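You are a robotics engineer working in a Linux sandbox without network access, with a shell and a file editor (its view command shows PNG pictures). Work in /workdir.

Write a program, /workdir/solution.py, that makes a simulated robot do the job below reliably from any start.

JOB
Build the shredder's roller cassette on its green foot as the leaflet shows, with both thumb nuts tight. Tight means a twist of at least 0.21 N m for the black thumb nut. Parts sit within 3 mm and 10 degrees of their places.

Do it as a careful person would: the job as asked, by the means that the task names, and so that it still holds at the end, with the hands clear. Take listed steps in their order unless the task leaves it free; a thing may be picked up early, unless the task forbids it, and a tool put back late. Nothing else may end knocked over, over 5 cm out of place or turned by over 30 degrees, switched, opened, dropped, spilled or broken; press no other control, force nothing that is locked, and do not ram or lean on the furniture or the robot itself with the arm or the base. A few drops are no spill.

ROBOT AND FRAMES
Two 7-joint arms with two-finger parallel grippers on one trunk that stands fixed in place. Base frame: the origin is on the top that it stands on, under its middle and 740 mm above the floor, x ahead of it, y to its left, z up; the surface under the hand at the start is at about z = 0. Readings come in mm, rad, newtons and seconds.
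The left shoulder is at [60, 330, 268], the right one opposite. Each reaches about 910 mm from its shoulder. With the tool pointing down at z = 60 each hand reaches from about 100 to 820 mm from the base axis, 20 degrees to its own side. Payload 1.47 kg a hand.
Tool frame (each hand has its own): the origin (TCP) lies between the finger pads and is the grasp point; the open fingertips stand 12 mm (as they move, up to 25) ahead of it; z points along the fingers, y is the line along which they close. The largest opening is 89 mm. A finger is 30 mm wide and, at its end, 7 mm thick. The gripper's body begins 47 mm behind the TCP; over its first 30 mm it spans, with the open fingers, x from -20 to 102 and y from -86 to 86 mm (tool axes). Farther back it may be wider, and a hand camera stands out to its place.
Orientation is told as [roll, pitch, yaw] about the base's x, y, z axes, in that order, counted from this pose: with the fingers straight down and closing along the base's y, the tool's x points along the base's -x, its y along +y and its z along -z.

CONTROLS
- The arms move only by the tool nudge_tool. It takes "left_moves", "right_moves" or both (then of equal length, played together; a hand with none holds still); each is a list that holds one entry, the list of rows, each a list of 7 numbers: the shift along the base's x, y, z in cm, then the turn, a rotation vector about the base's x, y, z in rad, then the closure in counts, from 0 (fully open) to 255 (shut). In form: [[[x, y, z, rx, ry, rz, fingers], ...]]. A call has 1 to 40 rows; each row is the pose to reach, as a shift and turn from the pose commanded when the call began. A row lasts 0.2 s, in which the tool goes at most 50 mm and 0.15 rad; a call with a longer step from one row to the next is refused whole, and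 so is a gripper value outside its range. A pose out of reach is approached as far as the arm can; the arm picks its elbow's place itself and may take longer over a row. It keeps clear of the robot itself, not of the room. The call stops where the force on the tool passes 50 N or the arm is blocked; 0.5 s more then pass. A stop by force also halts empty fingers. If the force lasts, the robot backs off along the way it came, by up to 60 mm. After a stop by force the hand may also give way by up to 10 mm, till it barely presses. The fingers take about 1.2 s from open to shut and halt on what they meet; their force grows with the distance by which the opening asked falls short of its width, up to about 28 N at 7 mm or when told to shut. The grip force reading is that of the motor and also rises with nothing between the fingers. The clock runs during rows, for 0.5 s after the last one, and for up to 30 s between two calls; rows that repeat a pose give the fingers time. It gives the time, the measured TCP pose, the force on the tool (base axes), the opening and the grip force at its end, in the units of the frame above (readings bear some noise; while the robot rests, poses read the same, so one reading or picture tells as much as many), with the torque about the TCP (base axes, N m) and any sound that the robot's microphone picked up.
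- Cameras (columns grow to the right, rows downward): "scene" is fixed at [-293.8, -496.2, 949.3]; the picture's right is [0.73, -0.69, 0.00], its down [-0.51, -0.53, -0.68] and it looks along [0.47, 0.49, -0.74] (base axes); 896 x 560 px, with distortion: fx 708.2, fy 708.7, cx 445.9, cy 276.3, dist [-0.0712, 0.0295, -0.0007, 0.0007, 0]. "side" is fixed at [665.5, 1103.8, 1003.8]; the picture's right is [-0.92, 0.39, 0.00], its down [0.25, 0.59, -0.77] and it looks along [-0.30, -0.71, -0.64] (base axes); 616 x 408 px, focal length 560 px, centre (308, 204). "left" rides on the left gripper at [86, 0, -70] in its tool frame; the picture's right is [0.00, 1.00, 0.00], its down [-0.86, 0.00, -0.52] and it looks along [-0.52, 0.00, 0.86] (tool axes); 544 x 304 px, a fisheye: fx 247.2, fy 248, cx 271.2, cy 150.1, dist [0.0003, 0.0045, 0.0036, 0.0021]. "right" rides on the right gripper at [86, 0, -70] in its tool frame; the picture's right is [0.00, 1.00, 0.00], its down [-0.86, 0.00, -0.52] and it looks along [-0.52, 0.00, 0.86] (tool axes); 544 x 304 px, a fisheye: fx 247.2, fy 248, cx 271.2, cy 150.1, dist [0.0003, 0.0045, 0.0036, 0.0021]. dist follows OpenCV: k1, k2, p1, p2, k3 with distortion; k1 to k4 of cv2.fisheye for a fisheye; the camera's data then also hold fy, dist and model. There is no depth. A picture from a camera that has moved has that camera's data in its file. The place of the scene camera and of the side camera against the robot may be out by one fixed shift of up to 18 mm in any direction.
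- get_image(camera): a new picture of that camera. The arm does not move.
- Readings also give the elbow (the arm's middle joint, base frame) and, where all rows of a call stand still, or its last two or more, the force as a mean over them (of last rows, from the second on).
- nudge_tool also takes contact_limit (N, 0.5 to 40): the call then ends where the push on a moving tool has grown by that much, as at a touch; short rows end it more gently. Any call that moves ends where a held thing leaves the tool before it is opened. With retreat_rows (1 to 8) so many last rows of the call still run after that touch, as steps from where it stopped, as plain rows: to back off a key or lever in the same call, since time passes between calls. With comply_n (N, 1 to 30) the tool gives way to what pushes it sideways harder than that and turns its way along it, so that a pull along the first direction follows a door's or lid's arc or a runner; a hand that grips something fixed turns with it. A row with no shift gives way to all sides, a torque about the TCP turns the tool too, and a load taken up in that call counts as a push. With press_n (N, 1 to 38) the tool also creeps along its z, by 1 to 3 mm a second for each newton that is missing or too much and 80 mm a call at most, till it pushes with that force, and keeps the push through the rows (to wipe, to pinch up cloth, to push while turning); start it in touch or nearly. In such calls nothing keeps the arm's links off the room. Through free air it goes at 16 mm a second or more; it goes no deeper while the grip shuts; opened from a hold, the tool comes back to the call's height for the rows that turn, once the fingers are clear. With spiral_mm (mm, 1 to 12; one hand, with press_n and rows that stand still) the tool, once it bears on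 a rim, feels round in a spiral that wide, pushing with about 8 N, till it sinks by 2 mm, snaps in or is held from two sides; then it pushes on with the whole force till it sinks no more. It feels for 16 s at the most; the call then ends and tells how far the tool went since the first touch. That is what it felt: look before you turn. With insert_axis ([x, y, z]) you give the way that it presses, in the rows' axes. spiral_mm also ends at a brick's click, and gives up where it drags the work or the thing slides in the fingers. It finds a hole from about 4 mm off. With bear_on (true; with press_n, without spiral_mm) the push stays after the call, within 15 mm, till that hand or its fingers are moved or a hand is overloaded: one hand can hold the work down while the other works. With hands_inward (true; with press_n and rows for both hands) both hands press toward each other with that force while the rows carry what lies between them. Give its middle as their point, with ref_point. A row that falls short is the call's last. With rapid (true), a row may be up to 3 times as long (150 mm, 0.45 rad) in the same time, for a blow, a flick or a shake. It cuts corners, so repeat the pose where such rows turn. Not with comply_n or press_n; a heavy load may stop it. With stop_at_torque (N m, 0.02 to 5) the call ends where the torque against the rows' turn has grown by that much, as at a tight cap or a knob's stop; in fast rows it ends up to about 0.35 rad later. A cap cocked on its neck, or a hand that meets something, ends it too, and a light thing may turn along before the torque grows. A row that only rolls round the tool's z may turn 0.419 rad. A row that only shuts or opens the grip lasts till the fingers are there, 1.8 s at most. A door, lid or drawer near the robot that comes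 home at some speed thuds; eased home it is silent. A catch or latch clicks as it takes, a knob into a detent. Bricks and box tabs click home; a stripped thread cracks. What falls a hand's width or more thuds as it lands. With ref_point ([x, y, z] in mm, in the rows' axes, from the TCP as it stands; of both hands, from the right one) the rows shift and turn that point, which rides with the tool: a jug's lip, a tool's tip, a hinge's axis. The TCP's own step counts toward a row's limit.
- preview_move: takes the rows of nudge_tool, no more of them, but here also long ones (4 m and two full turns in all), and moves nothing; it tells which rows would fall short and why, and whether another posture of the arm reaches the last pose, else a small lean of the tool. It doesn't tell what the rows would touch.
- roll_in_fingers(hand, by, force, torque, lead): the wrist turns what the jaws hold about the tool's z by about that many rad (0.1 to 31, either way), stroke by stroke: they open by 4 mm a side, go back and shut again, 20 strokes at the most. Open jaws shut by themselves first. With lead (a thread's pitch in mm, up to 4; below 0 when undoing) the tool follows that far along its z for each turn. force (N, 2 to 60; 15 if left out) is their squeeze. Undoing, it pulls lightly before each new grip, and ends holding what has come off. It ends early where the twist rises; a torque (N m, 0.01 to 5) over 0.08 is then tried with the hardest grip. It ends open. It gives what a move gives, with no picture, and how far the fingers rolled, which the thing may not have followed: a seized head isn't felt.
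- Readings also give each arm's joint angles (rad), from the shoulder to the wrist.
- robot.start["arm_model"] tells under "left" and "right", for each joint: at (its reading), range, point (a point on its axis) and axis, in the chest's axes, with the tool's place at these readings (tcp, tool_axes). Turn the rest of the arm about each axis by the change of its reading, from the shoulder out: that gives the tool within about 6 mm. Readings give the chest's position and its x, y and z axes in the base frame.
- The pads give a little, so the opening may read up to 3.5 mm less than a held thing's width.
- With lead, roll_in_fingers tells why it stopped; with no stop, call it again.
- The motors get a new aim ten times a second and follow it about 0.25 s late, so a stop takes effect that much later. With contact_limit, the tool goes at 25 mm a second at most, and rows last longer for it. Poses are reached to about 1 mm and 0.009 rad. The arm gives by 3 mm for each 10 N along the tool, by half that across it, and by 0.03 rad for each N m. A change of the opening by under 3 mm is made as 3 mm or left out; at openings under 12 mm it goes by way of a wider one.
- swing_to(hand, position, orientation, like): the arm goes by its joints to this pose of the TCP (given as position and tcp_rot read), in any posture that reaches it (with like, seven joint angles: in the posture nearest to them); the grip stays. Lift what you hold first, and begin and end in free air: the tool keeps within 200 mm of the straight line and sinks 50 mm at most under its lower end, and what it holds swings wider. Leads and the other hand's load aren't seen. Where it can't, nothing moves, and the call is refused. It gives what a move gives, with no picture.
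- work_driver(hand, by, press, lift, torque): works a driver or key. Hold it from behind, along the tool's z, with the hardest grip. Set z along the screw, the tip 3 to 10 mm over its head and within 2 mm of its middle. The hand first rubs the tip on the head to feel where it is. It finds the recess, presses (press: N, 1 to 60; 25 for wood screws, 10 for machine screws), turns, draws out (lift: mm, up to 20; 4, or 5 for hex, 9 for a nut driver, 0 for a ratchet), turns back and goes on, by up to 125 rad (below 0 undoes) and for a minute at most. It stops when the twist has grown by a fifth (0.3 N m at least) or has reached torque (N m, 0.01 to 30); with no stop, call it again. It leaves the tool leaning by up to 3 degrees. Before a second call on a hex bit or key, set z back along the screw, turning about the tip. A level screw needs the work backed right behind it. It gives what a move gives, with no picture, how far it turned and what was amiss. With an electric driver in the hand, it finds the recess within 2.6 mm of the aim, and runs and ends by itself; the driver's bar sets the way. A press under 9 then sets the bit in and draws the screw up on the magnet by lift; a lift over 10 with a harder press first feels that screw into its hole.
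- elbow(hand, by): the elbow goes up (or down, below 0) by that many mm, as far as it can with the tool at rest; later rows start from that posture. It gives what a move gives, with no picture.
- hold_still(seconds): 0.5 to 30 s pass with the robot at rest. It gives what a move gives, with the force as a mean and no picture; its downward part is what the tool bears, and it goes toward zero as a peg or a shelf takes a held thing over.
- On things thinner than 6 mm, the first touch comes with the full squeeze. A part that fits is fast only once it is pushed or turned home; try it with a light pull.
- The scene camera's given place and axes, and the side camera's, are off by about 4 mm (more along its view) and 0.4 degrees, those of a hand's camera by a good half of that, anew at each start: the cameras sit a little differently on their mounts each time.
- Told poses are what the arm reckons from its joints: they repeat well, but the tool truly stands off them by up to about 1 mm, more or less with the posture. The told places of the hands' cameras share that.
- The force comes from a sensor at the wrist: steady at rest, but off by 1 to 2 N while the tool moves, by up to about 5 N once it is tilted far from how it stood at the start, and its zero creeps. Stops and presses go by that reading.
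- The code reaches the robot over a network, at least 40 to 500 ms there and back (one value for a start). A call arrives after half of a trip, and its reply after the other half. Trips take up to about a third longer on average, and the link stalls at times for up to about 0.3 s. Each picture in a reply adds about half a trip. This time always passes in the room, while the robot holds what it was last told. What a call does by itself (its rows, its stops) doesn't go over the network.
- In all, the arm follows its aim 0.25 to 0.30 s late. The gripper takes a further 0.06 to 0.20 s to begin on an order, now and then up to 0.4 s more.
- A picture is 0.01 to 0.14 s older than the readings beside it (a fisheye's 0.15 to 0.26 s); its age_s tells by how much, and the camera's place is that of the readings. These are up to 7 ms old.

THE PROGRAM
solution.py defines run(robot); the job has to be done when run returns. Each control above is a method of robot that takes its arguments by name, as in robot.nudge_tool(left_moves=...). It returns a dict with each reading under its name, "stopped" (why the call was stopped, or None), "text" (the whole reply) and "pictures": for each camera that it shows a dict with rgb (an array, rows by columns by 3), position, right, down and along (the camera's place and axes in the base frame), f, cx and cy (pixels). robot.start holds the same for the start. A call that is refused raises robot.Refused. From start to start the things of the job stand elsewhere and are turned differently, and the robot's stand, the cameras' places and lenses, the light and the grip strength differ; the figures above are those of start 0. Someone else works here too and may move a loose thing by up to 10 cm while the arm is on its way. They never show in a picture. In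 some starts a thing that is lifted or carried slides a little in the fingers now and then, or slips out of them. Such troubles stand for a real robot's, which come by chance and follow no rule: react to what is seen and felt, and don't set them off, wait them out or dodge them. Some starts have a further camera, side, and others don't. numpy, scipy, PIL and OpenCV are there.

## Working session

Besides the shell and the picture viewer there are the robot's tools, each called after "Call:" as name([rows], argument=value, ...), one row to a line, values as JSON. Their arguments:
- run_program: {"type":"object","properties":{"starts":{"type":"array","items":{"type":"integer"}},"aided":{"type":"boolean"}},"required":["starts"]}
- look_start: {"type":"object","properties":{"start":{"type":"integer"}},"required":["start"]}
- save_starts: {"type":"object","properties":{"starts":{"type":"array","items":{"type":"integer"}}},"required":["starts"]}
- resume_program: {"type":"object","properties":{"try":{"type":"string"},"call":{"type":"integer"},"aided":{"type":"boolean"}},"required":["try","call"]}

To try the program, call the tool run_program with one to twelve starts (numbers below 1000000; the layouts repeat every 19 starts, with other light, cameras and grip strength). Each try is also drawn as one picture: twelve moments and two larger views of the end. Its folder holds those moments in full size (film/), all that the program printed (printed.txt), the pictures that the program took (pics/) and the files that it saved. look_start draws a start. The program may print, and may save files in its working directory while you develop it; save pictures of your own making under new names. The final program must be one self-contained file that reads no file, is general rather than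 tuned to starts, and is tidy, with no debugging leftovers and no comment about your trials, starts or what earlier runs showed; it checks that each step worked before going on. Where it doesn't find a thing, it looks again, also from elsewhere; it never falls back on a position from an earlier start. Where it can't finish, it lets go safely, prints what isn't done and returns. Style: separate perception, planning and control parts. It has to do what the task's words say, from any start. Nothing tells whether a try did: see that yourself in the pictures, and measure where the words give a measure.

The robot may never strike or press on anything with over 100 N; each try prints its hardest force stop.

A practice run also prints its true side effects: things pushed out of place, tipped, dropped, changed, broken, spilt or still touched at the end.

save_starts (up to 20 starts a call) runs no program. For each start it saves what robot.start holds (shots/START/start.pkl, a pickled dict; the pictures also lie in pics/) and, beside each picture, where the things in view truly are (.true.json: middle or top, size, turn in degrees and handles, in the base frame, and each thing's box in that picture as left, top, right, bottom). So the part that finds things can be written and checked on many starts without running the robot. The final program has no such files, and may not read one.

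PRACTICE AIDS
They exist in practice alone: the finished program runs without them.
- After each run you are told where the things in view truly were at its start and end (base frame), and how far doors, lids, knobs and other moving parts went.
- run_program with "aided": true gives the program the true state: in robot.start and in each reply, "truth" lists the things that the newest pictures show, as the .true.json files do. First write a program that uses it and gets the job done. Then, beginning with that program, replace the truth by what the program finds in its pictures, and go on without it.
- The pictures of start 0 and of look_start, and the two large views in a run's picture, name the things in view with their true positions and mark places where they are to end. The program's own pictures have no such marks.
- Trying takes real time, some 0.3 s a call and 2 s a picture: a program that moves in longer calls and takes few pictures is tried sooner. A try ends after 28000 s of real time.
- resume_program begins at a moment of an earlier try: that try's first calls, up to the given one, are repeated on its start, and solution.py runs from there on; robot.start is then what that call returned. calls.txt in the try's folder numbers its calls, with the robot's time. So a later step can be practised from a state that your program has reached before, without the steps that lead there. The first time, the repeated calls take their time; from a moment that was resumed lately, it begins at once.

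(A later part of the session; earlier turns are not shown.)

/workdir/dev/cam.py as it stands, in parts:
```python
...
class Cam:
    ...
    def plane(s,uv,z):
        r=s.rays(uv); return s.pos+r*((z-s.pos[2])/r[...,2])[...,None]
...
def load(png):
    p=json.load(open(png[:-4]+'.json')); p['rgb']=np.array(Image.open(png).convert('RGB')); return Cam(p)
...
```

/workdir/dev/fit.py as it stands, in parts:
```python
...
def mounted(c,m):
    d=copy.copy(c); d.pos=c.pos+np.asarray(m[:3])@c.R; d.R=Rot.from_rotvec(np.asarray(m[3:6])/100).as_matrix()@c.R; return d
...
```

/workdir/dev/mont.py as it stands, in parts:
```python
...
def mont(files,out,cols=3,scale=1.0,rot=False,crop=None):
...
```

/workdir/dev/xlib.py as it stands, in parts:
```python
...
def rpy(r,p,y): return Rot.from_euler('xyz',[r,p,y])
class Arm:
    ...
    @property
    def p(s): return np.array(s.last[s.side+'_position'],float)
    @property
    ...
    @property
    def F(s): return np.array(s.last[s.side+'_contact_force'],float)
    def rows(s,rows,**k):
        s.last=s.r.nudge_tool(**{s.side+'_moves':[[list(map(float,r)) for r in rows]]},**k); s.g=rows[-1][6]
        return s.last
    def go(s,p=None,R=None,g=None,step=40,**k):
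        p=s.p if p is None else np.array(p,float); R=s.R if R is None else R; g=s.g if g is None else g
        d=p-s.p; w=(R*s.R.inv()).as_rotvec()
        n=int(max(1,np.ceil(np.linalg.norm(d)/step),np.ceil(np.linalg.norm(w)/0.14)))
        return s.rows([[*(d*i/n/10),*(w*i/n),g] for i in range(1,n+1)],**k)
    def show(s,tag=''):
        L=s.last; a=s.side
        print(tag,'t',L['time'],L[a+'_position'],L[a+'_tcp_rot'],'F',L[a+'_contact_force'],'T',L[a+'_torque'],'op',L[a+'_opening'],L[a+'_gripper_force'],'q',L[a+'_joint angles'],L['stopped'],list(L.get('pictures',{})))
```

```bash
cd /workdir; cat dev/fitfoot.py dev/mont.py; cat dev/x5.py; ls runs runs/005_start0; cat runs/005_start0/calls.txt | tail -20; python3 -c "
import json
d=json.load(open('shots/0/pics/000_scene.true.json'))
for t in d['things']: print(t)
"
```

```text
from fit import *
P0='../runs/003_start0/pics/'; P1='../runs/002_start0/pics/'
C=[load(P0+'%03d_left.png'%k) for k in (6,8,11,13,16,20,22,24,27,29)]+[load(P1+'%03d_left.png'%k) for k in (29,31,34,36,42,44)]
CR=[load(P0+'%03d_right.png'%k) for k in (82,85,89,92,96)]
names='hx hy h ys yp rs zs rp zp rq zq'.split()
G0=np.array([40,95,18,22,75,5,118,6.4,121,4,97.])
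def model(G,pose,cpos0,pose0):
    hx,hy,h,ys,yp,rs,zs,rp,zp,rq,zq=G
    def rot(a): return np.array([[np.cos(a),-np.sin(a),0],[np.sin(a),np.cos(a),0],[0,0,1]])
    e=(cpos0-[pose0[0],pose0[1],0])@rot(pose0[2]/100)
    P=[];T=[];K=[]
    for ax,sg in ((0,1),(0,-1),(1,1),(1,-1)):
        half=(hx,hy); n=(30,13)[ax]; u=np.linspace(-.93,.93,n)*half[1-ax]
        gap=sg*e[ax]-G0[ax]
        if -8<gap<30: continue
        p=np.zeros((n,3)); p[:,ax]=sg*half[ax]; p[:,1-ax]=u; p[:,2]=h; t=np.zeros((n,3)); t[:,1-ax]=1
        P.append(p);T.append(t);K+= [0 if gap<0 else 1]*n
    for y,y0,r,top,kind in ((ys,22,rs,zs,0),(-ys,-22,rs,zs,0),(yp,75,rq,zp,1),(-yp,-75,rq,zp,1)):
        d=np.array([0,y0])-e[:2]; L=np.linalg.norm(d); a0=np.arctan2(d[1],d[0])
        if L<35: continue
        for sg in (1,-1):
            for rr,zz,k in ((r,np.linspace(102,114,6),2+kind),)+(((rp,np.linspace(55,92,8),4),) if kind else ()):
                a=a0+sg*(np.pi/2+np.arcsin(5/L))
                P.append(np.stack([np.full_like(zz,rr*np.cos(a)),np.full_like(zz,y+rr*np.sin(a)),zz],1)); T.append(np.tile([0,0,1.],(len(zz),1))); K+=[k]*len(zz)
        a=a0+np.linspace(-.9,.9,7)
        P.append(np.stack([(r-.8)*np.cos(a),y+(r-.8)*np.sin(a),np.full_like(a,top)],1)); T.append(np.stack([-np.sin(a),np.cos(a),0*a],1)); K+=[5+kind]*7
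    R=rot(pose[2]/100)
    return np.vstack(P)@R.T+[pose[0],pose[1],0],np.vstack(T)@R.T,np.array(K)
def unpack(x): return x[:11],x[11:14],x[14:20],x[20:23],x[23:29]
x=np.concatenate([G0,[328.2,0,0],[-2.5,0,0,0,0,0],[328,0,0],[2.5,0,0,0,0,0]])
allc=[(c,0) for c in C]+[(c,1) for c in CR]
for reach in (6,5,4,3,2,2,1.5):
    G,*r=unpack(x); obs=[]
    for c,s in allc:
        d=mounted(c,r[2*s+1]); P,T,K=model(G,r[2*s],c.pos,r[2*s]); q,n,ok,b=edges(d,P,T,reach); obs.append((q,n,ok,K,r[2*s].copy()))
    def res(x,split=False):
        G,*r=unpack(x); out=[]
        for (c,s),(q,n,ok,K,p0) in zip(allc,obs):
            P,_,_=model(G,r[2*s],c.pos,p0); out.append(((mounted(c,r[2*s+1]).project(P)-q)*n).sum(1)[ok])
        if split: return out
        return np.concatenate(out+[(G-G0)*0.05,[(G[2]-18)*10],r[1]*.05,r[3]*.05])
    x=least_squares(res,x,loss='cauchy',f_scale=max(.3,reach/6)).x
G,*r=unpack(x); print(dict(zip(names,G.round(2)))); print(*[a.round(2) for a in r])
o=res(x,True); print([round(float(np.median(abs(a))),2) for a in o])
K=np.concatenate([ob[3][ob[2]] for ob in obs]); a=np.concatenate(o); print([(k,round(float(np.median(abs(a[K==k]))),2)) for k in range(7)])
# per-view pose
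for (c,s),(q,n,ok,K,p0) in zip(allc,obs):
    d=mounted(c,r[2*s+1])
    f=lambda p:((d.project(model(G,p[:3],c.pos,p0)[0]+[0,0,p[3]])-q)*n).sum(1)[ok]
    print(s,c.pos,least_squares(f,[*p0,0],loss='cauchy',f_scale=.3).x.round(2))
from mont import mont
mont([draw(allc[i][0],[mounted(allc[i][0],r[1]).project(model(G,r[0],allc[i][0].pos,r[0])[0]),obs[i][0][obs[i][2]]])[:700,300:1300] for i in (0,1)],'../tmp/a.png',2)
import sys
from PIL import Image, ImageDraw
def mont(files,out,cols=3,scale=1.0,rot=False,crop=None):
    ims=[]
    for f in files:
        im=Image.open(f).convert('RGB') if isinstance(f,str) else Image.fromarray(f)
        if crop: im=im.crop(crop)
        if rot: im=im.rotate(180)
        if scale!=1: im=im.resize((int(im.width*scale),int(im.height*scale)),Image.LANCZOS)
        ImageDraw.Draw(im).text((3,3),f.split('/')[-1][:-4] if isinstance(f,str) else str(len(ims)),fill='red',font_size=14); ims.append(im)
    w=max(i.width for i in ims);h=max(i.height for i in ims)
    W=Image.new('RGB',(w*cols,h*((len(ims)+cols-1)//cols)))
    for k,im in enumerate(ims): W.paste(im,(w*(k%cols),h*(k//cols)))
    W.save(out)
if __name__=='__main__':
    mont(sys.argv[4:],'/workdir/tmp/a.png',int(sys.argv[1]),float(sys.argv[2]),sys.argv[3]=='r')
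import re
def run(robot):
    L=Arm(robot,'left'); Rr=Arm(robot,'right')
    Rr.go([250,-560,350],rpy(0,0,-1.2)); L.last=Rr.last
    B=np.array([60,330.])
    def short(t):
        t=t.replace('left hand would fall short: ','').replace('no clear posture reaches the last pose from here','NOPOST').replace('the arm would meet','meets').replace(' rad about the base axes','')
        return t[:230]
    for psi in (-70,10,55):
        a=np.radians(psi); u=np.array([np.cos(a),np.sin(a)]); t=np.array([-u[1],u[0],0])
        L.go([*(B+330*u),260],rpy(0,0,a+np.pi/2)); L.go([*(B+280*u),200],rpy(0,0,a+np.pi),g=60); L.show()
        p0=L.p
        for r in (190,150,125,100):
            for tilt in (0,15,25,32):
                R=Rot.from_rotvec(t*np.radians(tilt))*L.R; w=(R*L.R.inv()).as_rotvec(); z=(R.apply([0,0,1]))
                P=np.array([*(B+r*u),25])
                res=robot.preview_move(left_moves=[[[*((P+z*h-p0)/10),*w,60] for h in (60,0)]])
                print(psi,r,tilt,short(res['text']))
                if 'short' not in res['text']: break
        L.go([*(B+330*u),260])
runs:
002_start0
003_start0
004_start0
005_start0
006_start0
007_start0

runs/005_start0:
calls.txt
film
film.png
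pics
printed.txt
solution.py
42 48.7 s nudge_tool
43 49.6 s nudge_tool
44 49.8 s get_image
45 51.0 s hold_still
46 52.9 s nudge_tool
47 54.8 s nudge_tool
48 56.7 s nudge_tool
49 57.8 s nudge_tool
50 57.9 s get_image
51 59.3 s nudge_tool
52 59.5 s get_image
53 60.9 s nudge_tool
54 61.0 s get_image
55 65.4 s nudge_tool
56 69.7 s nudge_tool
57 69.8 s preview_move
58 70.0 s preview_move
59 70.1 s preview_move
60 70.3 s preview_move
61 70.5 s preview_move
{'name': 'cream gear', 'centre': [85.0, 229.0, 6.0], 'size': [49.0, 48.0, 12.0], 'yaw': -28.0, 'tilt': 0, 'foot_top_z': [0.0, 12.0], 'box': [317, 293, 337, 316]}
{'name': 'cream gear', 'centre': [221.0, 192.0, 6.0], 'size': [49.0, 48.0, 12.0], 'yaw': 31.0, 'tilt': 0, 'foot_top_z': [0.0, 12.0], 'box': [383, 265, 410, 290]}
{'name': 'black gear cover', 'centre': [328.0, -205.0, 4.0], 'size': [180.0, 54.0, 8.0], 'yaw': 63.0, 'tilt': 0, 'foot_top_z': [0.0, 8.0], 'box': [573, 329, 654, 424]}
{'name': 'ribbed steel ring', 'centre': [348.0, 259.0, 6.0], 'size': [55.0, 55.0, 11.0], 'yaw': 106.0, 'tilt': 0, 'foot_top_z': [0.0, 11.0], 'box': [409, 213, 438, 237]}
{'name': 'blue spacer', 'centre': [406.0, -399.0, 6.0], 'size': [29.0, 29.0, 11.0], 'yaw': 70.0, 'tilt': 0, 'foot_top_z': [0.0, 11.0], 'box': [734, 412, 756, 432]}
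{'name': 'ribbed steel ring', 'centre': [490.0, 148.0, 6.0], 'size': [55.0, 55.0, 11.0], 'yaw': -27.0, 'tilt': 0, 'foot_top_z': [0.0, 11.0], 'box': [502, 207, 531, 230]}
{'name': 'blue spacer', 'centre': [209.0, 62.0, 6.0], 'size': [29.0, 29.0, 11.0], 'yaw': 166.0, 'tilt': 0, 'foot_top_z': [0.0, 11.0], 'box': [432, 313, 450, 331]}
{'name': 'ribbed steel ring', 'centre': [386.0, 449.0, 6.0], 'size': [55.0, 55.0, 11.0], 'yaw': 128.0, 'tilt': 0, 'foot_top_z': [0.0, 11.0], 'box': [362, 161, 389, 181]}
{'name': 'blue spacer', 'centre': [498.0, -25.0, 6.0], 'size': [29.0, 29.0, 11.0], 'yaw': 37.0, 'tilt': 0, 'foot_top_z': [0.0, 11.0], 'box': [581, 255, 598, 271]}
{'name': 'ribbed steel ring', 'centre': [318.0, 161.0, 6.0], 'size': [55.0, 55.0, 11.0], 'yaw': 164.0, 'tilt': 0, 'foot_top_z': [0.0, 11.0], 'box': [432, 247, 463, 272]}
{'name': 'blue spacer', 'centre': [395.0, -346.0, 6.0], 'size': [29.0, 29.0, 11.0], 'yaw': -3.0, 'tilt': 0, 'foot_top_z': [0.0, 11.0], 'box': [700, 395, 721, 415]}
{'name': 'ribbed steel ring', 'centre': [590.0, 297.0, 6.0], 'size': [55.0, 55.0, 11.0], 'yaw': -157.0, 'tilt': 0, 'foot_top_z': [0.0, 11.0], 'box': [483, 151, 510, 171]}
{'name': 'blue spacer', 'centre': [184.0, -322.0, 6.0], 'size': [29.0, 29.0, 11.0], 'yaw': -58.0, 'tilt': 0, 'foot_top_z': [0.0, 11.0]}
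{'name': 'green end plate', 'centre': [555.0, -322.0, 5.0], 'size': [180.0, 50.0, 10.0], 'yaw': -67.0, 'tilt': 0, 'foot_top_z': [0.0, 10.0], 'box': [694, 310, 808, 371]}
{'name': 'bronze bush', 'centre': [248.0, 8.0, 9.0], 'size': [24.0, 24.0, 18.0], 'yaw': 155.0, 'tilt': 0, 'foot_top_z': [0.0, 18.0], 'box': [474, 318, 489, 334]}
{'name': 'bronze bush', 'centre': [503.0, 242.0, 9.0], 'size': [24.0, 24.0, 18.0], 'yaw': 34.0, 'tilt': 0, 'foot_top_z': [0.0, 18.0], 'box': [480, 184, 493, 196]}
```

View /workdir/start0/pics/000_scene.png

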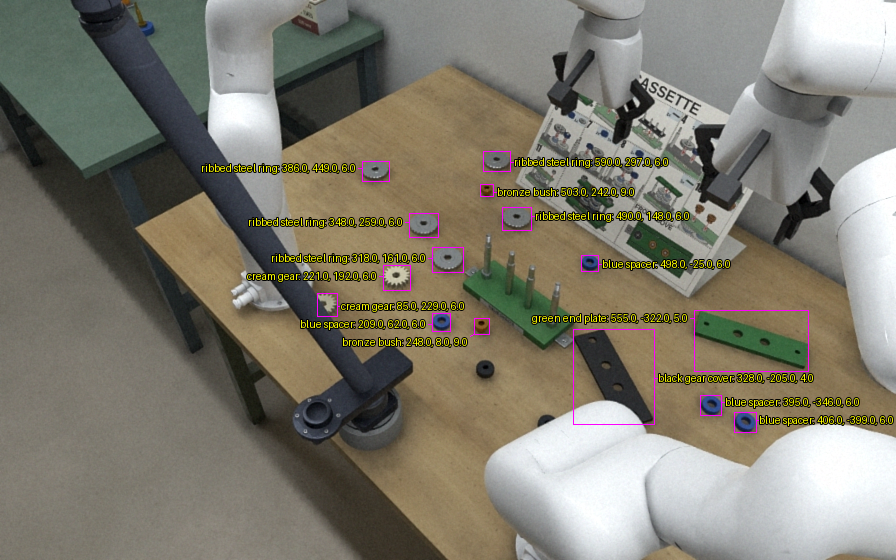

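```bash
cd /workdir; ls runs/002_start0/pics | grep png | tr '\n' ' '; cat dev/x4.py; cat dev/x3.py | head -60
```

```text
000_left.png 000_right.png 000_scene.png 000_side.png 003_left.png 005_left.png 008_left.png 010_left.png 013_left.png 015_left.png 017_left.png 020_left.png 022_left.png 024_left.png 027_left.png 029_left.png 031_left.png 034_left.png 036_left.png 038_left.png 042_left.png 044_left.png 048_left.png 050_left.png 053_left.png 055_left.png 057_left.png def tr(r,name='gear'):
    print('   truth',[(t['centre'],t['yaw'],t['tilt']) for t in r.get('truth',[]) if abs(t['centre'][0]-330)<30 and abs(t['centre'][1])<100])
def run(robot):
    L=Arm(robot,'left'); L.g=140
    L.last=robot.hold_still(seconds=0.5); L.show(); tr(L.last)
    for i in range(3):
        L.rows([[0,0,-0.2*k,0,0,0,140] for k in range(1,7)],contact_limit=10); L.show('push'); tr(L.last)
    L.go([*L.p[:2],76],step=3,contact_limit=10); L.show('push'); tr(L.last)
    robot.get_image(camera='left')
    L.rows([[0,0,0,0,0,0,95]]); L.show('open'); print(L.last['text'][-200:]); tr(robot.get_image(camera='left'))
    L.go([*L.p[:2],170]); tr(robot.get_image(camera='left'))
    Rr=Arm(robot,'right')
    L.go([250,520,350],rpy(0,0,1.57)); Rr.last=L.last
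    Rr.go([330,0,300],rpy(0,0,-1.2)); Rr.show()
    p0=Rr.p
    for yaw in range(-178,-30,30):
        for xy in ([85,229],):
            w=Rot.from_euler('z',np.radians(yaw))*Rr.R.inv()
            r=robot.preview_move(right_moves=[[[(xy[0]-p0[0])/10,(xy[1]-p0[1])/10,(z-p0[2])/10,*w.as_rotvec(),70] for z in (300,200,100,25)]]); print(yaw,r['text'])
def run(robot):
    L=Arm(robot,'left'); Rr=Arm(robot,'right')
    Rr.go([250,-520,350],rpy(0,0,-1.2))
    L.last=Rr.last
    def pic(): L.rows([[0,0,0,0,0,0,L.g]]); robot.get_image(camera='left')
    L.go([410,0,200],rpy(0,0,0))
    for y in (22,-22):
        L.go([392,y,115]); pic()
    L.go([392,0,170]); L.go([268,0,170],rpy(0,0,1.6)); L.go([268,0,170],rpy(0,0,3.1))
    for y in (22,-22):
        L.go([268,y,115]); pic()
    L.go([268,0,170]); 
    L.go([221,192,170],rpy(0,0,np.radians(91)),g=70)
    L.go([221,192,70]); pic()
    L.go([221,192,25],step=15); L.show('down'); pic()
    L.rows([[0,0,0,0,0,0,140]]); L.show('grip'); pic()
    L.go([221,192,165],step=25); L.show('up'); pic()
    L.go([329.7,22.8,165],rpy(0,0,np.radians(90)),step=25); L.show('over'); pic()
    L.go([329.7,22.8,146]); L.show('over'); pic()
    for z in (135,125,120,116,112,105,90,78):
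        L.go([329.7,22.8,z],step=2,contact_limit=4); L.show('z%d'%z)
        if L.last['stopped']: break
    pic()
```

```bash
cd /workdir; python3 dev/mont.py 4 0.5 r $(ls runs/002_start0/pics/*_left.png runs/002_start0/pics/*_right.png | head -24)
```

```text
(no output)
```

View /workdir/tmp/a.png

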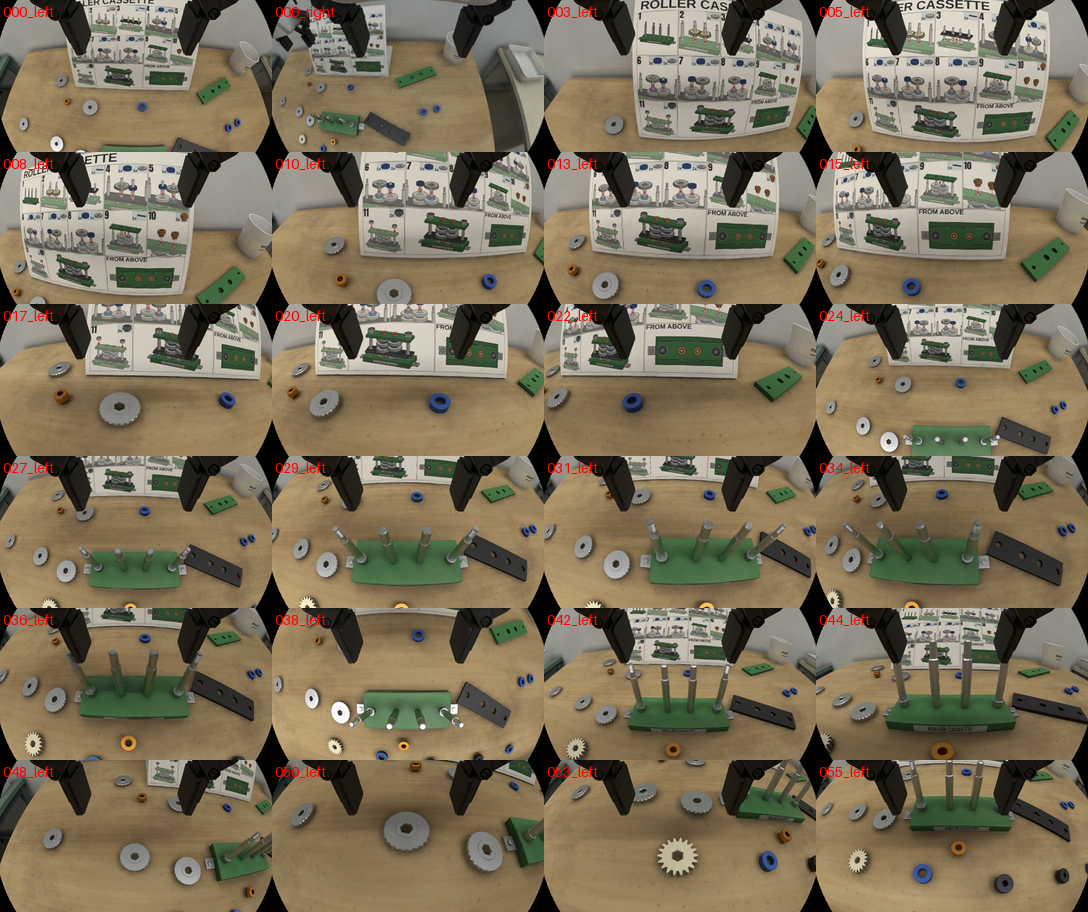

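```bash
cd /workdir; python3 dev/mont.py 1 2.4 r runs/002_start0/pics/005_left.png runs/002_start0/pics/013_left.png
```

```text
(no output)
```

View /workdir/tmp/a.png

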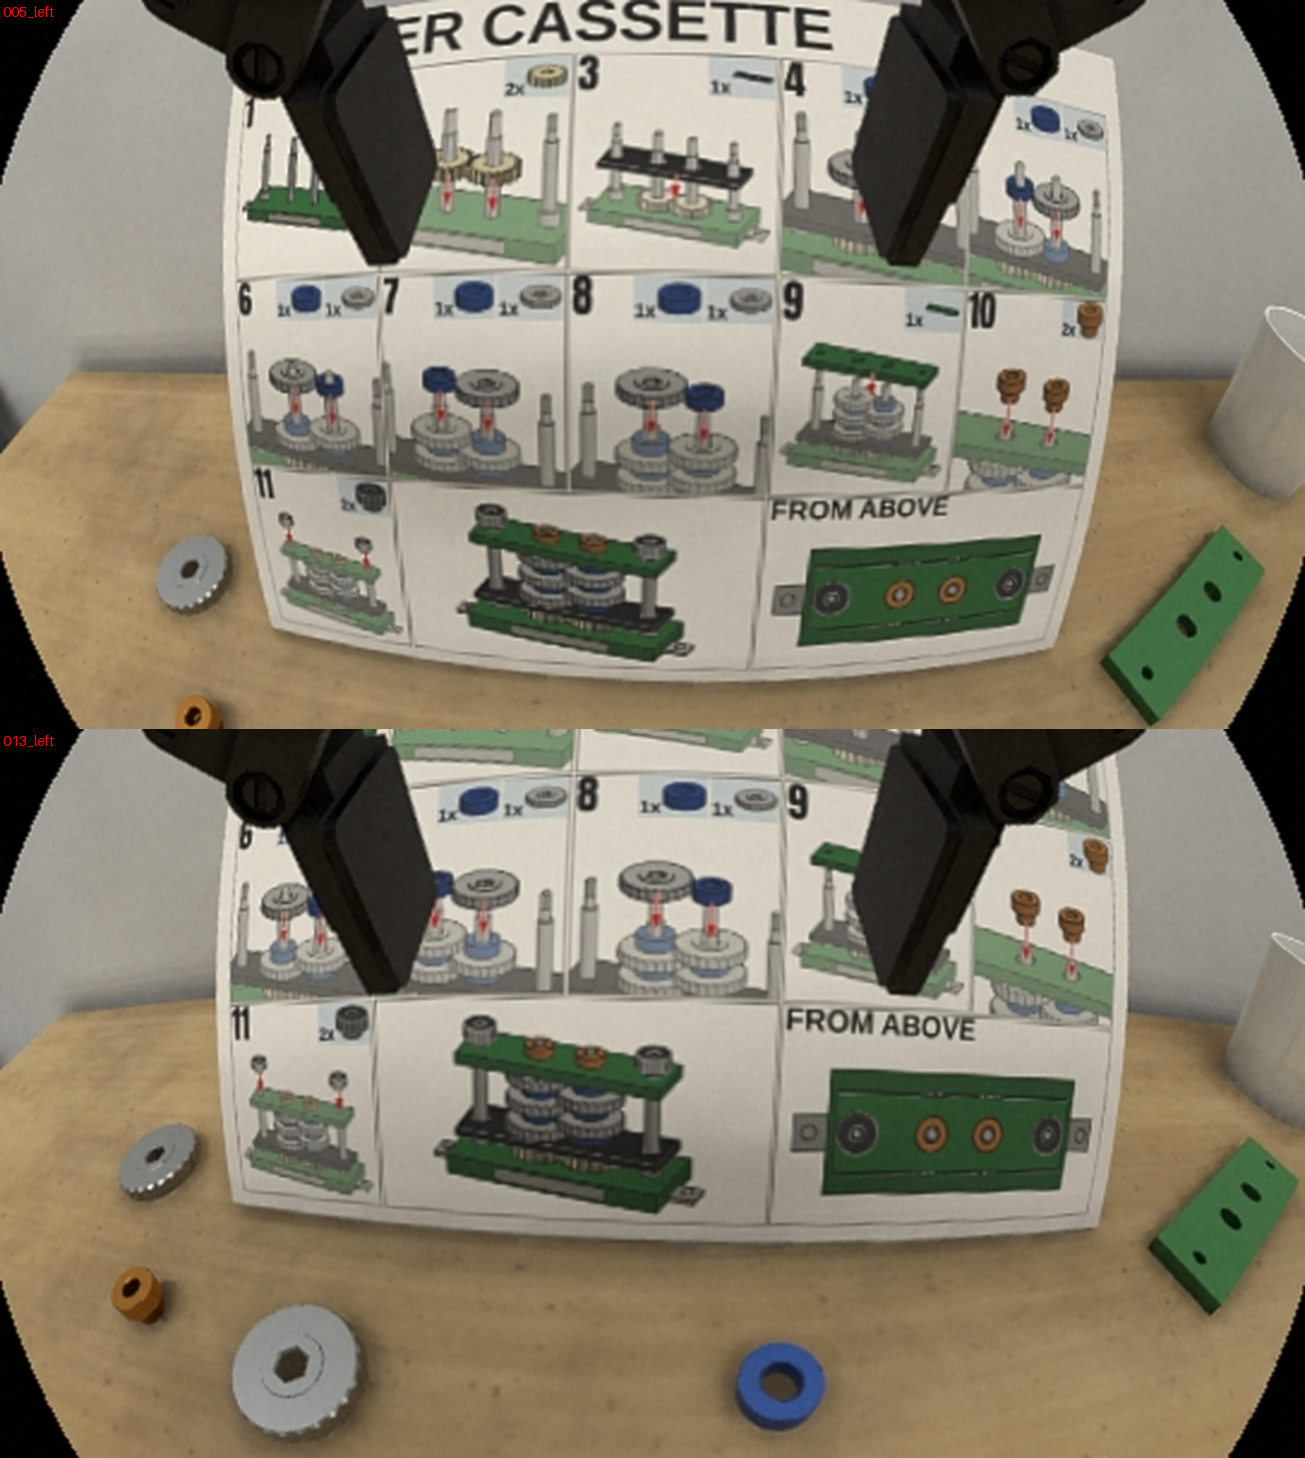

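```bash
cd /workdir; python3 dev/mont.py 3 0.85 r $(for i in 1 2 3 4 5 6 7 8 9 10 11 12; do echo shots/$i/pics/000_left.png; done); cp tmp/a.png tmp/b.png;  python3 dev/mont.py 3 0.55 n $(for i in 1 2 3 4 5 6 7 8 9 10 11 12; do echo shots/$i/pics/000_scene.png; done)
```

```text
(no output)
```

View /workdir/tmp/a.png

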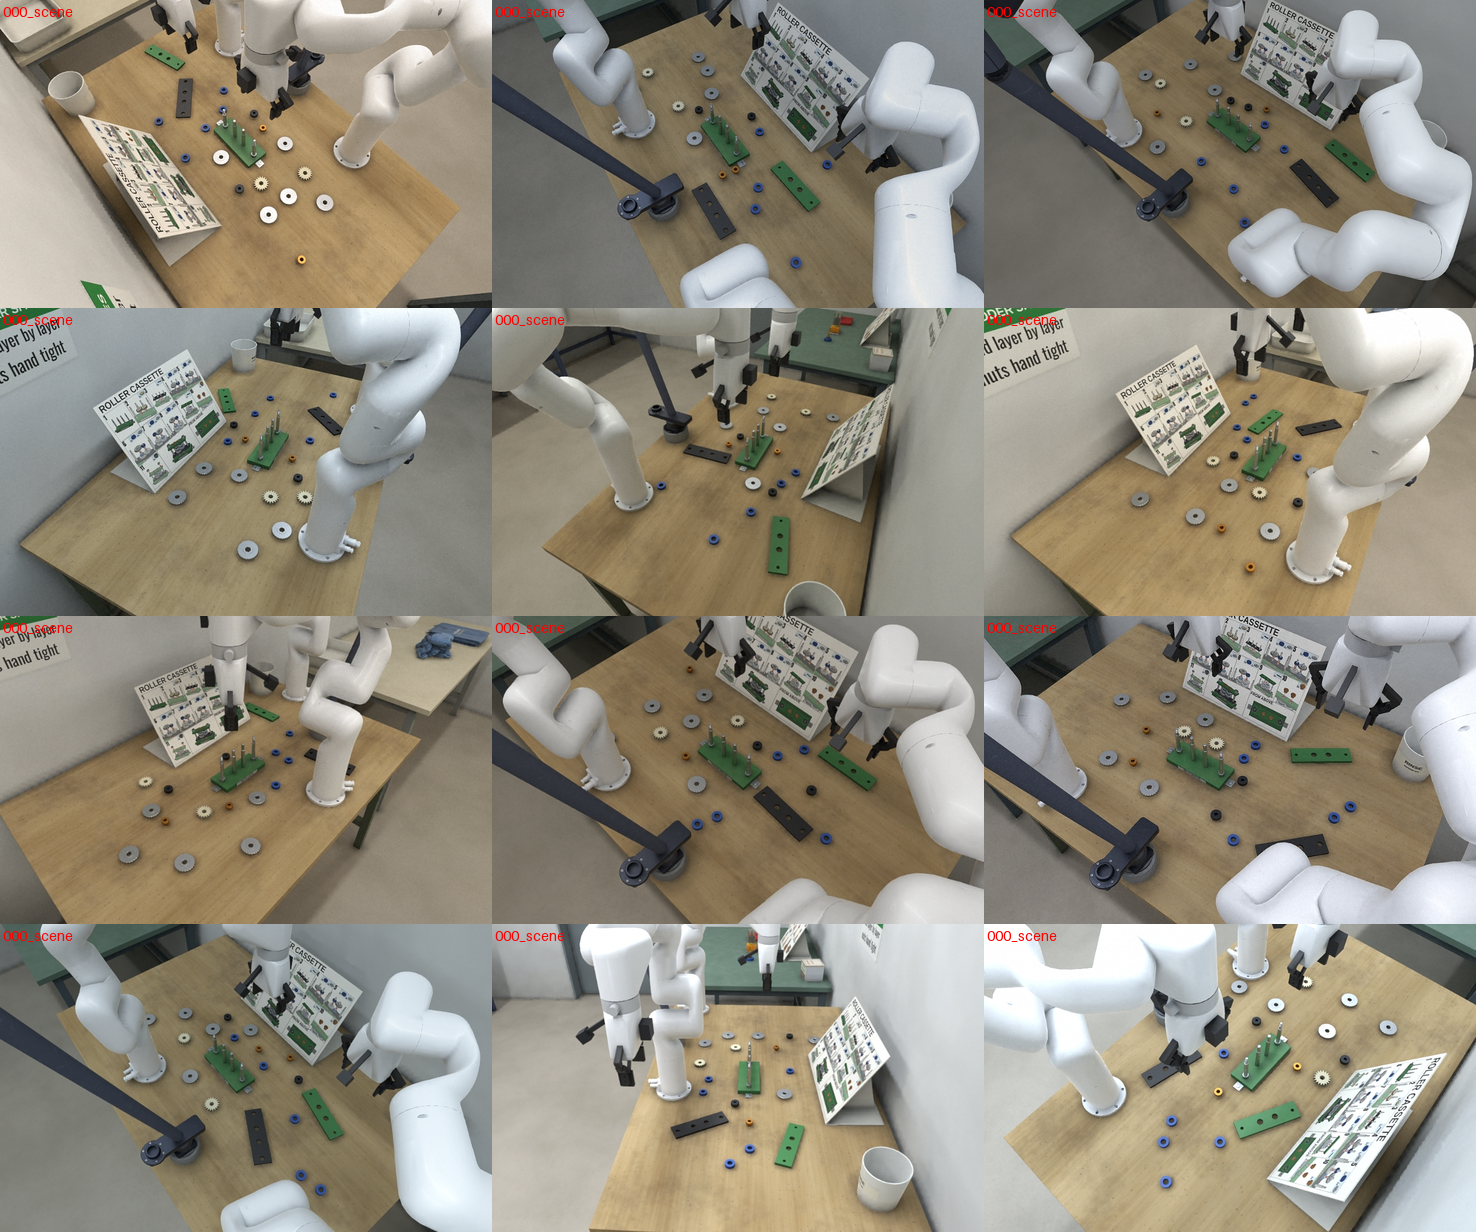

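```bash
cd /workdir; cat > tmp/lf.py <<'E'
import sys; sys.path.insert(0,'dev')
from cam import *
from mont import mont
ims=[]
for i,box in [(2,(440,20,700,280)),(3,(450,0,690,240)),(4,(160,70,430,340)),(6,(170,60,440,330)),(7,(230,60,450,280)),(8,(390,0,650,260)),(9,(350,0,610,260)),(10,(420,0,690,270)),(11,(560,120,760,370))]:
    ims.append(np.array(Image.open(f'shots/{i}/pics/000_scene.png').convert('RGB').crop(box).resize((520,520),Image.LANCZOS)))
mont(ims,'tmp/a.png',3)
E
python3 tmp/lf.py
```

```text
(no output)
```

View /workdir/tmp/a.png

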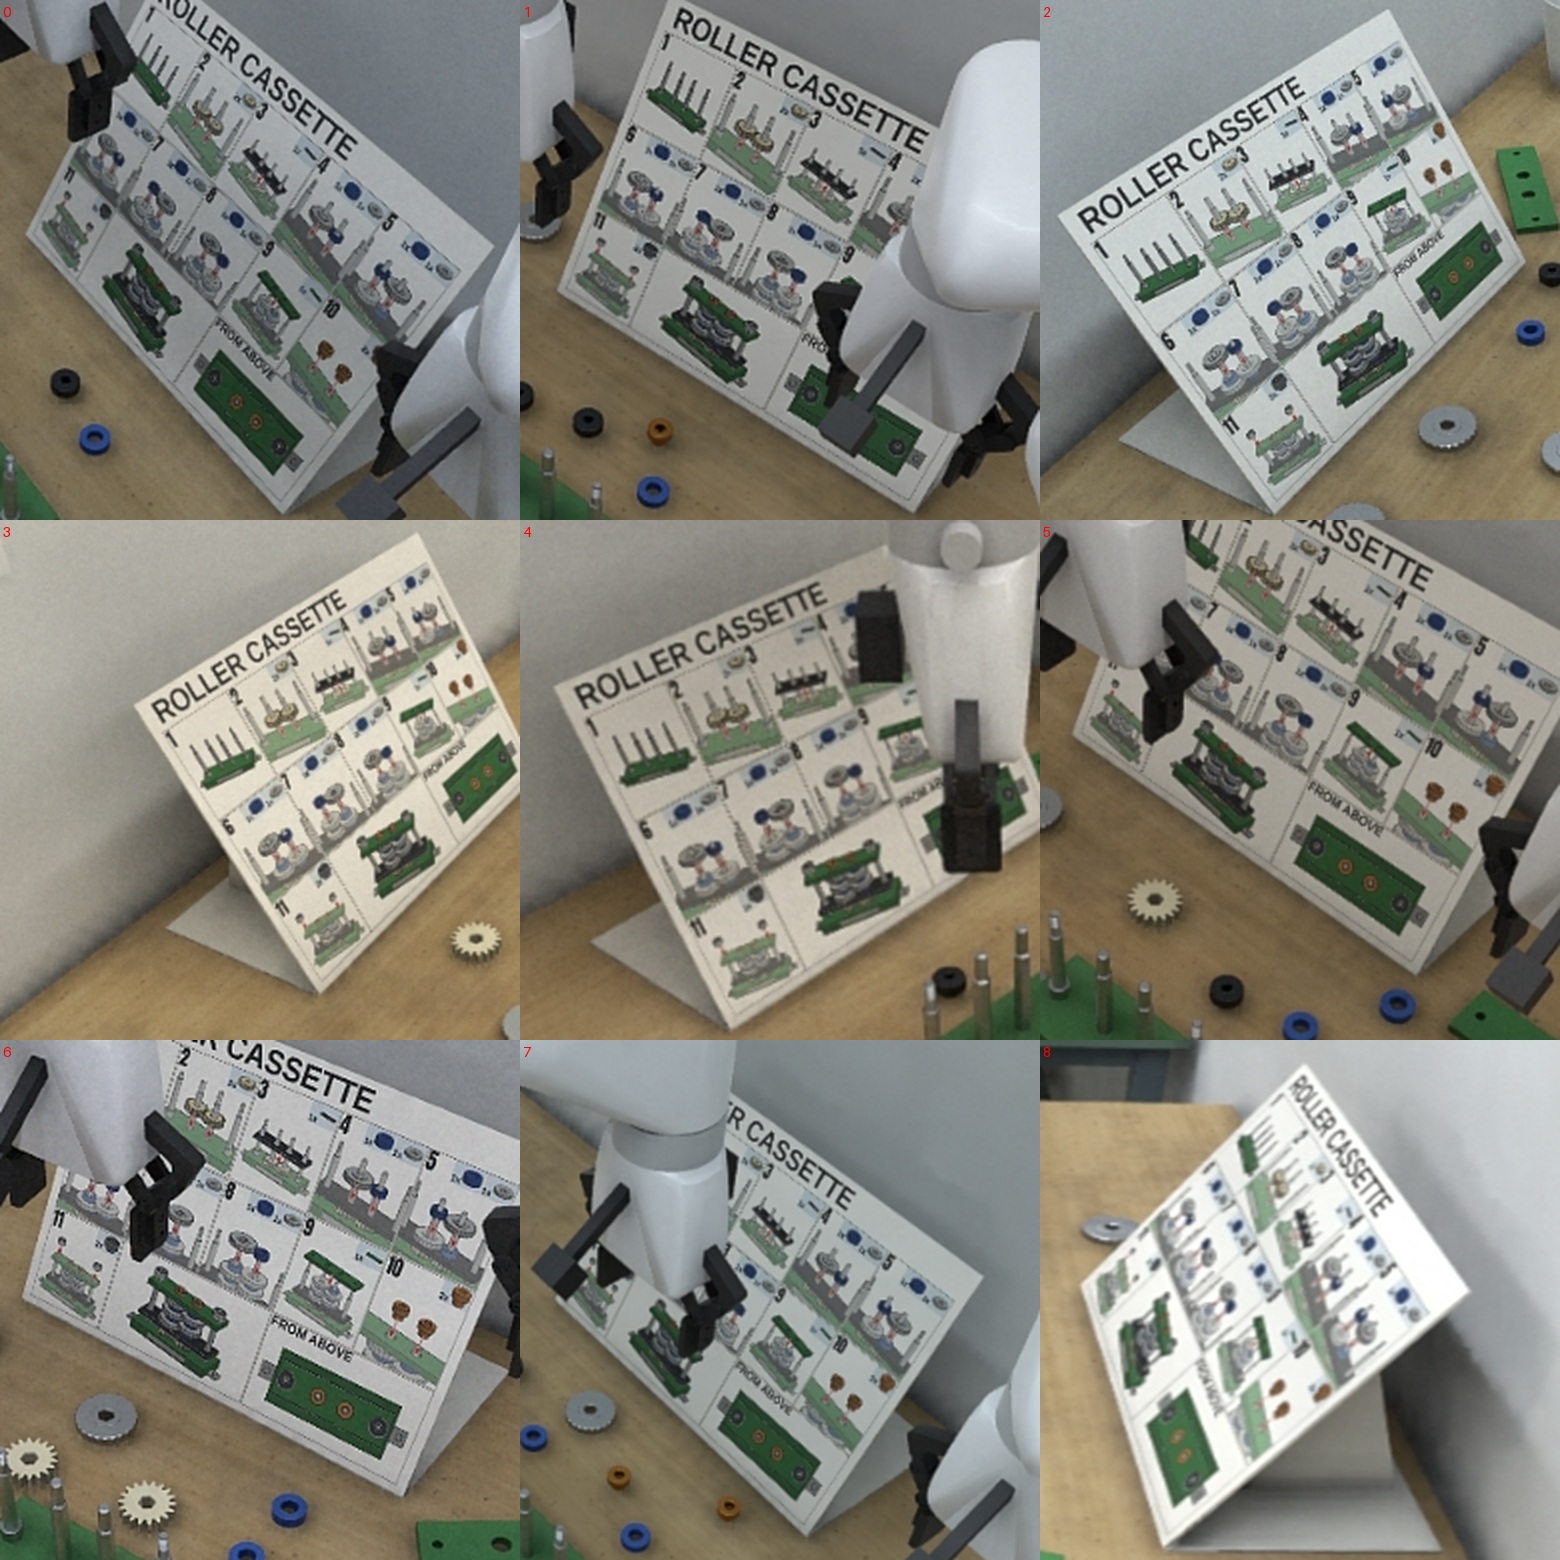

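```bash
cd /workdir; cat > tmp/n.py <<'E'
import sys; sys.path.insert(0,'dev')
from fit import *
c=mounted(load('runs/002_start0/pics/055_left.png'),[-2.56,.52,2.1,-.1,-.32,.51])
g=c.rgb.astype(float).mean(2)
n,l,st,ce=cv2.connectedComponentsWithStats((g<60).astype(np.uint8))
for i in range(1,n):
    if 200<st[i,4]<3000: print(st[i],ce[i],c.plane(ce[i],7))
E
python3 tmp/n.py; cat runs/005_start0/calls.txt | sed -n 44,58p; cat runs/005_start0/printed.txt | cut -c1-250 | head -20
```

```text
[   0    0   32   72 1042] [ 9.7024952  22.26199616] [ 122.63146621 -249.7265375     7.        ]
[ 511    0   33   74 1090] [533.10733945  22.87614679] [122.82658417 286.82486203   7.        ]
[153  36  36  40 349] [176.85959885  54.57020057] [190.90692457 -52.55614766   7.        ]
[ 37  56  30  31 725] [51.84       70.76689655] [ 185.95864717 -193.91139548    7.        ]
[ 509  225   35   79 1618] [531.40049444 271.96662546] [781.64746024 949.28277948   7.        ]
[   0  226   34   78 1425] [ 10.67087719 273.61684211] [ 822.14221798 -963.89493208    7.        ]
44 49.8 s get_image
45 51.0 s hold_still
46 52.9 s nudge_tool
47 54.8 s nudge_tool
48 56.7 s nudge_tool
49 57.8 s nudge_tool
50 57.9 s get_image
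51 59.3 s nudge_tool
52 59.5 s get_image
53 60.9 s nudge_tool
54 61.0 s get_image
55 65.4 s nudge_tool
56 69.7 s nudge_tool
57 69.8 s preview_move
58 70.0 s preview_move
 t 51.0 [329.3, 22.4, 116.7] [0.003, 0.006, 1.569] F [-0.3, -2.6, 0.8] T [-0.06, -0.05, 0.0] op 47.9 27.4 q [0.77, -0.031, 0.079, 2.426, 0.012, 0.745, -0.733] None []
   truth [([330.0, 23.0, 98.0], 30.0, 1)]
push t 52.9 [329.4, 21.9, 104.3] [0.003, 0.005, 1.567] F [0.1, -3.5, 1.1] T [-0.12, 0.0, 0.02] op 47.9 27.8 q [0.77, -0.002, 0.08, 2.436, 0.01, 0.707, -0.731] None []
   truth [([330.0, 22.0, 85.0], 30.0, 1)]
push t 54.8 [329.6, 21.9, 92.2] [0.003, 0.005, 1.567] F [0.1, -3.5, 0.8] T [-0.07, 0.01, 0.02] op 47.9 27.8 q [0.768, 0.026, 0.082, 2.447, 0.007, 0.668, -0.73] None []
   truth [([330.0, 22.0, 73.0], 30.0, 1)]
push t 56.7 [329.7, 22.2, 80.2] [0.003, 0.003, 1.567] F [-0.1, -3.1, 1.1] T [-0.08, 0.0, 0.01] op 47.9 27.5 q [0.766, 0.056, 0.084, 2.456, 0.002, 0.63, -0.726] None []
   truth [([330.0, 22.0, 61.0], 30.0, 1)]
push t 57.8 [329.6, 21.9, 76.4] [0.003, 0.003, 1.567] F [-0.1, -3.3, 0.8] T [-0.08, 0.0, 0.01] op 47.9 27.3 q [0.766, 0.066, 0.084, 2.457, 0.0, 0.618, -0.726] None []
   truth [([330.0, 22.0, 57.0], 30.0, 1)]
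open t 59.3 [329.5, 23.2, 75.1] [0.003, 0.003, 1.567] F [-0.1, 0.5, -0.2] T [-0.08, -0.02, 0.01] op 55.9 0.1 q [0.764, 0.065, 0.082, 2.463, 0.0, 0.614, -0.728] None []
right_elbow: [-129.0, -503.0, 421.0]
left joints allow a turn about the tool's z of: [2.269, -3.665]
chest position: [-0.0, -0.1, 268.2]
chest axes: [[1.0, 0.0, 0.0], [0.0, 1.0, 0.0], [0.0, 0.0, 1.0]]
   truth [([330.0, 22.0, 24.0], 30.0, 0)]
   truth [([330.0, 22.0, 24.0], 30.0, 0)]
 t 69.7 [330.0, -0.8, 299.9] [-0.002, 0.0, -1.199] F [0.2, 0.4, 0.3] T [-0.07, 0.03, 0.01] op 88.7 0.1 q [0.939, -0.18, -0.051, 2.026, -0.007, 1.295, -1.052] None []
-178 right hand would fall short: row 1, 2, 3, 4 (row 1: the arm would meet the other arm; short by 41.0 mm and 0.227 rad; no clear posture reaches the last pose from here)
-148 right hand would fall short: row 1, 2, 3, 4 (row 1: the arm would meet the other arm; short by 43.0 mm and 0.175 rad; no clear posture reaches the last pose from here)
```

```bash
cd /workdir; cat > dev/x7.py <<'E'
rad=np.radians
def tip(w): return 12+np.sqrt(55**2-(35.465-(88.7-w)/2)**2)-42.04
def cnt(w): return float(np.clip((88.7-w)/0.349,0,255))
def run(robot):
    L=Arm(robot,'left'); Rr=Arm(robot,'right')
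    def tr(a,near,rr=45,tag=''):
        r=robot.get_image(camera=a.side)
        o=[(t['name'][:12],t['centre'],t['yaw'],t['tilt']) for t in r.get('truth',[]) if np.hypot(t['centre'][0]-near[0],t['centre'][1]-near[1])<rr]
        o.sort(key=lambda t:-t[1][2]); print('   ',tag,o[:3]); return o
    def sh(a,tag):
        l=a.last; s=a.side; print(tag,l['time'],l[s+'_position'],'F',l[s+'_contact_force'],'op',l[s+'_opening'],l['stopped'])
    def turn(a,p,y0,y1):
        n=int(abs(y1-y0)//120)+1; p0=a.p
        for k in range(1,n+1): a.go(p0+(np.array(p)-p0)*k/n,rpy(0,0,rad(y0+(y1-y0)*k/n)))
    def pick(a,xy,yaw,w,y0):
        turn(a,[*xy,190],y0,yaw); a.go([*xy,80],g=cnt(w+16)); a.go([*xy,tip(w)+2.5],step=15)
        a.rows([[0]*6+[cnt(w-9)]]); sh(a,'grip'); off=a.p[:2]-xy; a.go([*xy,175],step=25); return off
    def put(a,xy,yaw,w,y0,zl):
        turn(a,[*xy,175],y0,yaw); a.go([*xy,146]); a.rows([[0]*6+[a.g]]); tr(a,xy,tag='over')
        a.go([*xy,zl],step=4,contact_limit=8); sh(a,'in'); tr(a,xy,tag='in')
        a.rows([[0]*6+[cnt(w+8)]]); a.go([*xy,175]); tr(a,xy,tag='left')
    L.last=robot.hold_still(seconds=0.5); L.g=95
    L.go([130,80,200],rpy(0,0,rad(112)),g=cnt(64)); 
    R=rpy(0,0,rad(112))*rpy(0,rad(25),0); z=R.apply([0,0,-1]); x=R.apply([-1,0,0]); print(z,x)
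    if z[1]<0: R=rpy(0,0,rad(112))*rpy(0,rad(-25),0); z=R.apply([0,0,-1]); x=R.apply([-1,0,0])
    G=np.array([85,229,0.])-x*8-z*tip(48); G[2]=tip(48)*np.cos(rad(25))+16*np.sin(rad(25))+2
    L.go(G-z*110,R); sh(L,'pre'); tr(L,(85,229)); L.go(G-z*50); tr(L,(85,229)); L.go(G,step=12); L.show('down'); L.rows([[0]*6+[140]]); sh(L,'grip'); tr(L,(85,229))
    L.go(G+[0,0,35],step=15); L.go(G+[45,-90,35],step=20); L.go(G+[45,-90,1],step=8); L.rows([[0]*6+[cnt(60)]]); L.go(L.p-z*70)
    L.go([130,139,120],rpy(0,0,rad(112))); t=tr(L,(130,139))[0]
    yaw=t[2]+10+90; yaw+=20*round((100-yaw)/20); xy=np.array(t[1][:2])+[-.3,.5]
    off=pick(L,xy,yaw,48,112); t=tr(L,xy)[0]
    y2=yaw+(40-t[2]); y2+=60*round((90-y2)/60); print('yaw',yaw,y2)
    put(L,np.array([329.7,-21.4]),y2,48,yaw,76)
    L.go([270,540,330],rpy(0,0,rad(90))); Rr.last=L.last
    pick(Rr,np.array([328.9,-204.4]),-117,54,0)
    put(Rr,np.array([330.9,0.8]),-90,54,-117,76)
    robot.get_image(camera='scene')
E
cat dev/xlib.py dev/x7.py > solution.py
```

```text
(no output)
```

Call:
resume_program(try="runs/005_start0", call=54, aided=true)

```text
start 0: the program ran to its end; ended at 129 s after 47 calls; force stops 0; side effects: none; picture: runs/008_start0/film.png
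truly, at the start (base frame, mm): cream gear middle [85.0, 229.0, 6.0], turned -28.0 degrees; cream gear middle [221.0, 192.0, 6.0], turned 31.0 degrees; black gear cover middle [328.0, -205.0, 4.0], turned 63.0 degrees; ribbed steel ring middle [348.0, 259.0, 6.0], turned 106.0 degrees; blue spacer middle [406.0, -399.0, 6.0], turned 70.0 degrees; ribbed steel ring middle [490.0, 148.0, 6.0], turned -27.0 degrees; blue spacer middle [209.0, 62.0, 6.0], turned 166.0 degrees; ribbed steel ring middle [386.0, 449.0, 6.0], turned 128.0 degrees; blue spacer middle [498.0, -25.0, 6.0], turned 37.0 degrees; ribbed steel ring middle [318.0, 161.0, 6.0], turned 164.0 degrees; blue spacer middle [395.0, -346.0, 6.0], turned -3.0 degrees; ribbed steel ring middle [590.0, 297.0, 6.0], turned -157.0 degrees; blue spacer middle [184.0, -322.0, 6.0], turned -58.0 degrees; green end plate middle [555.0, -322.0, 5.0], turned -67.0 degrees; bronze bush middle [248.0, 8.0, 9.0], turned 155.0 degrees; bronze bush middle [503.0, 242.0, 9.0], turned 34.0 degrees
truly, at the end (base frame, mm): cream gear middle [330.0, -22.0, 24.0], turned -21.0 degrees; cream gear middle [330.0, 22.0, 24.0], turned 30.0 degrees; black gear cover middle [329.0, -208.0, 4.0], turned 64.0 degrees; ribbed steel ring middle [348.0, 259.0, 6.0], turned 106.0 degrees; blue spacer middle [406.0, -399.0, 6.0], turned 70.0 degrees; ribbed steel ring middle [490.0, 148.0, 6.0], turned -27.0 degrees; blue spacer middle [209.0, 62.0, 6.0], turned 166.0 degrees; ribbed steel ring middle [386.0, 449.0, 6.0], turned 128.0 degrees; blue spacer middle [498.0, -25.0, 6.0], turned 37.0 degrees; ribbed steel ring middle [318.0, 161.0, 6.0], turned 164.0 degrees; blue spacer middle [395.0, -346.0, 6.0], turned -3.0 degrees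; ribbed steel ring middle [590.0, 297.0, 6.0], turned -157.0 degrees; green end plate middle [555.0, -322.0, 5.0], turned -67.0 degrees; bronze bush middle [248.0, 8.0, 9.0], turned 155.0 degrees; bronze bush middle [503.0, 242.0, 9.0], turned 34.0 degrees; black thumb nut middle [189.0, -59.0, 9.0], turned -58.0 degrees
[ 0.15831559 -0.39184483 -0.90630779] [ 0.33950887 -0.84031395  0.42261826]
pre 66.4 [103.6, 185.0, 128.7] F [-0.7, 0.8, -0.3] op 63.9 None
     [('cream gear', [85.0, 229.0, 6.0], -28.0, 0)]
     [('cream gear', [85.0, 229.0, 6.0], -28.0, 0)]
down t 69.7 [85.7, 227.1, 29.5] [0.002, -0.436, 1.958] F [-0.4, 0.4, -0.2] T [-0.05, -0.05, -0.02] op 63.9 0.1 q [0.967, -0.497, 0.405, 3.126, 0.291, 0.942, -0.124] None []
grip 72.5 [85.7, 227.2, 29.6] F [-1.0, 1.6, 4.4] op 47.9 None
     [('cream gear', [85.0, 229.0, 6.0], -28.0, 0)]
     [('cream gear', [129.0, 140.0, 6.0], -28.0, 0)]
grip 88.9 [128.6, 140.0, 25.3] F [0.0, 0.2, 0.4] op 47.9 None
     [('cream gear', [128.0, 140.0, 155.0], -28.0, 0)]
yaw 92.0 100.0
    over [('cream gear', [331.0, -22.0, 126.0], -20.0, 0), ('cream gear', [330.0, 22.0, 24.0], 30.0, 0)]
in 101.0 [329.8, -21.9, 76.3] F [0.0, 0.4, -0.3] op 47.9 None
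    in [('cream gear', [330.0, -22.0, 61.0], -20.0, 0), ('cream gear', [330.0, 22.0, 24.0], 30.0, 0)]
    left [('cream gear', [330.0, -22.0, 24.0], -21.0, 0), ('cream gear', [330.0, 22.0, 24.0], 30.0, 0)]
grip 115.0 [328.9, -204.2, 24.5] F [-0.3, 0.5, 0.5] op 54.1 None
    over [('cream gear', [330.0, -22.0, 24.0], -21.0, 0), ('cream gear', [330.0, 22.0, 24.0], 30.0, 0)]
in 125.6 [331.0, 1.1, 76.2] F [-0.3, 0.3, 0.1] op 44.9 None
    in [('cream gear', [330.0, -22.0, 24.0], -21.0, 0), ('cream gear', [330.0, 22.0, 24.0], 30.0, 0)]
    left [('cream gear', [330.0, -22.0, 24.0], -21.0, 0), ('cream gear', [330.0, 22.0, 24.0], 30.0, 0)]
```

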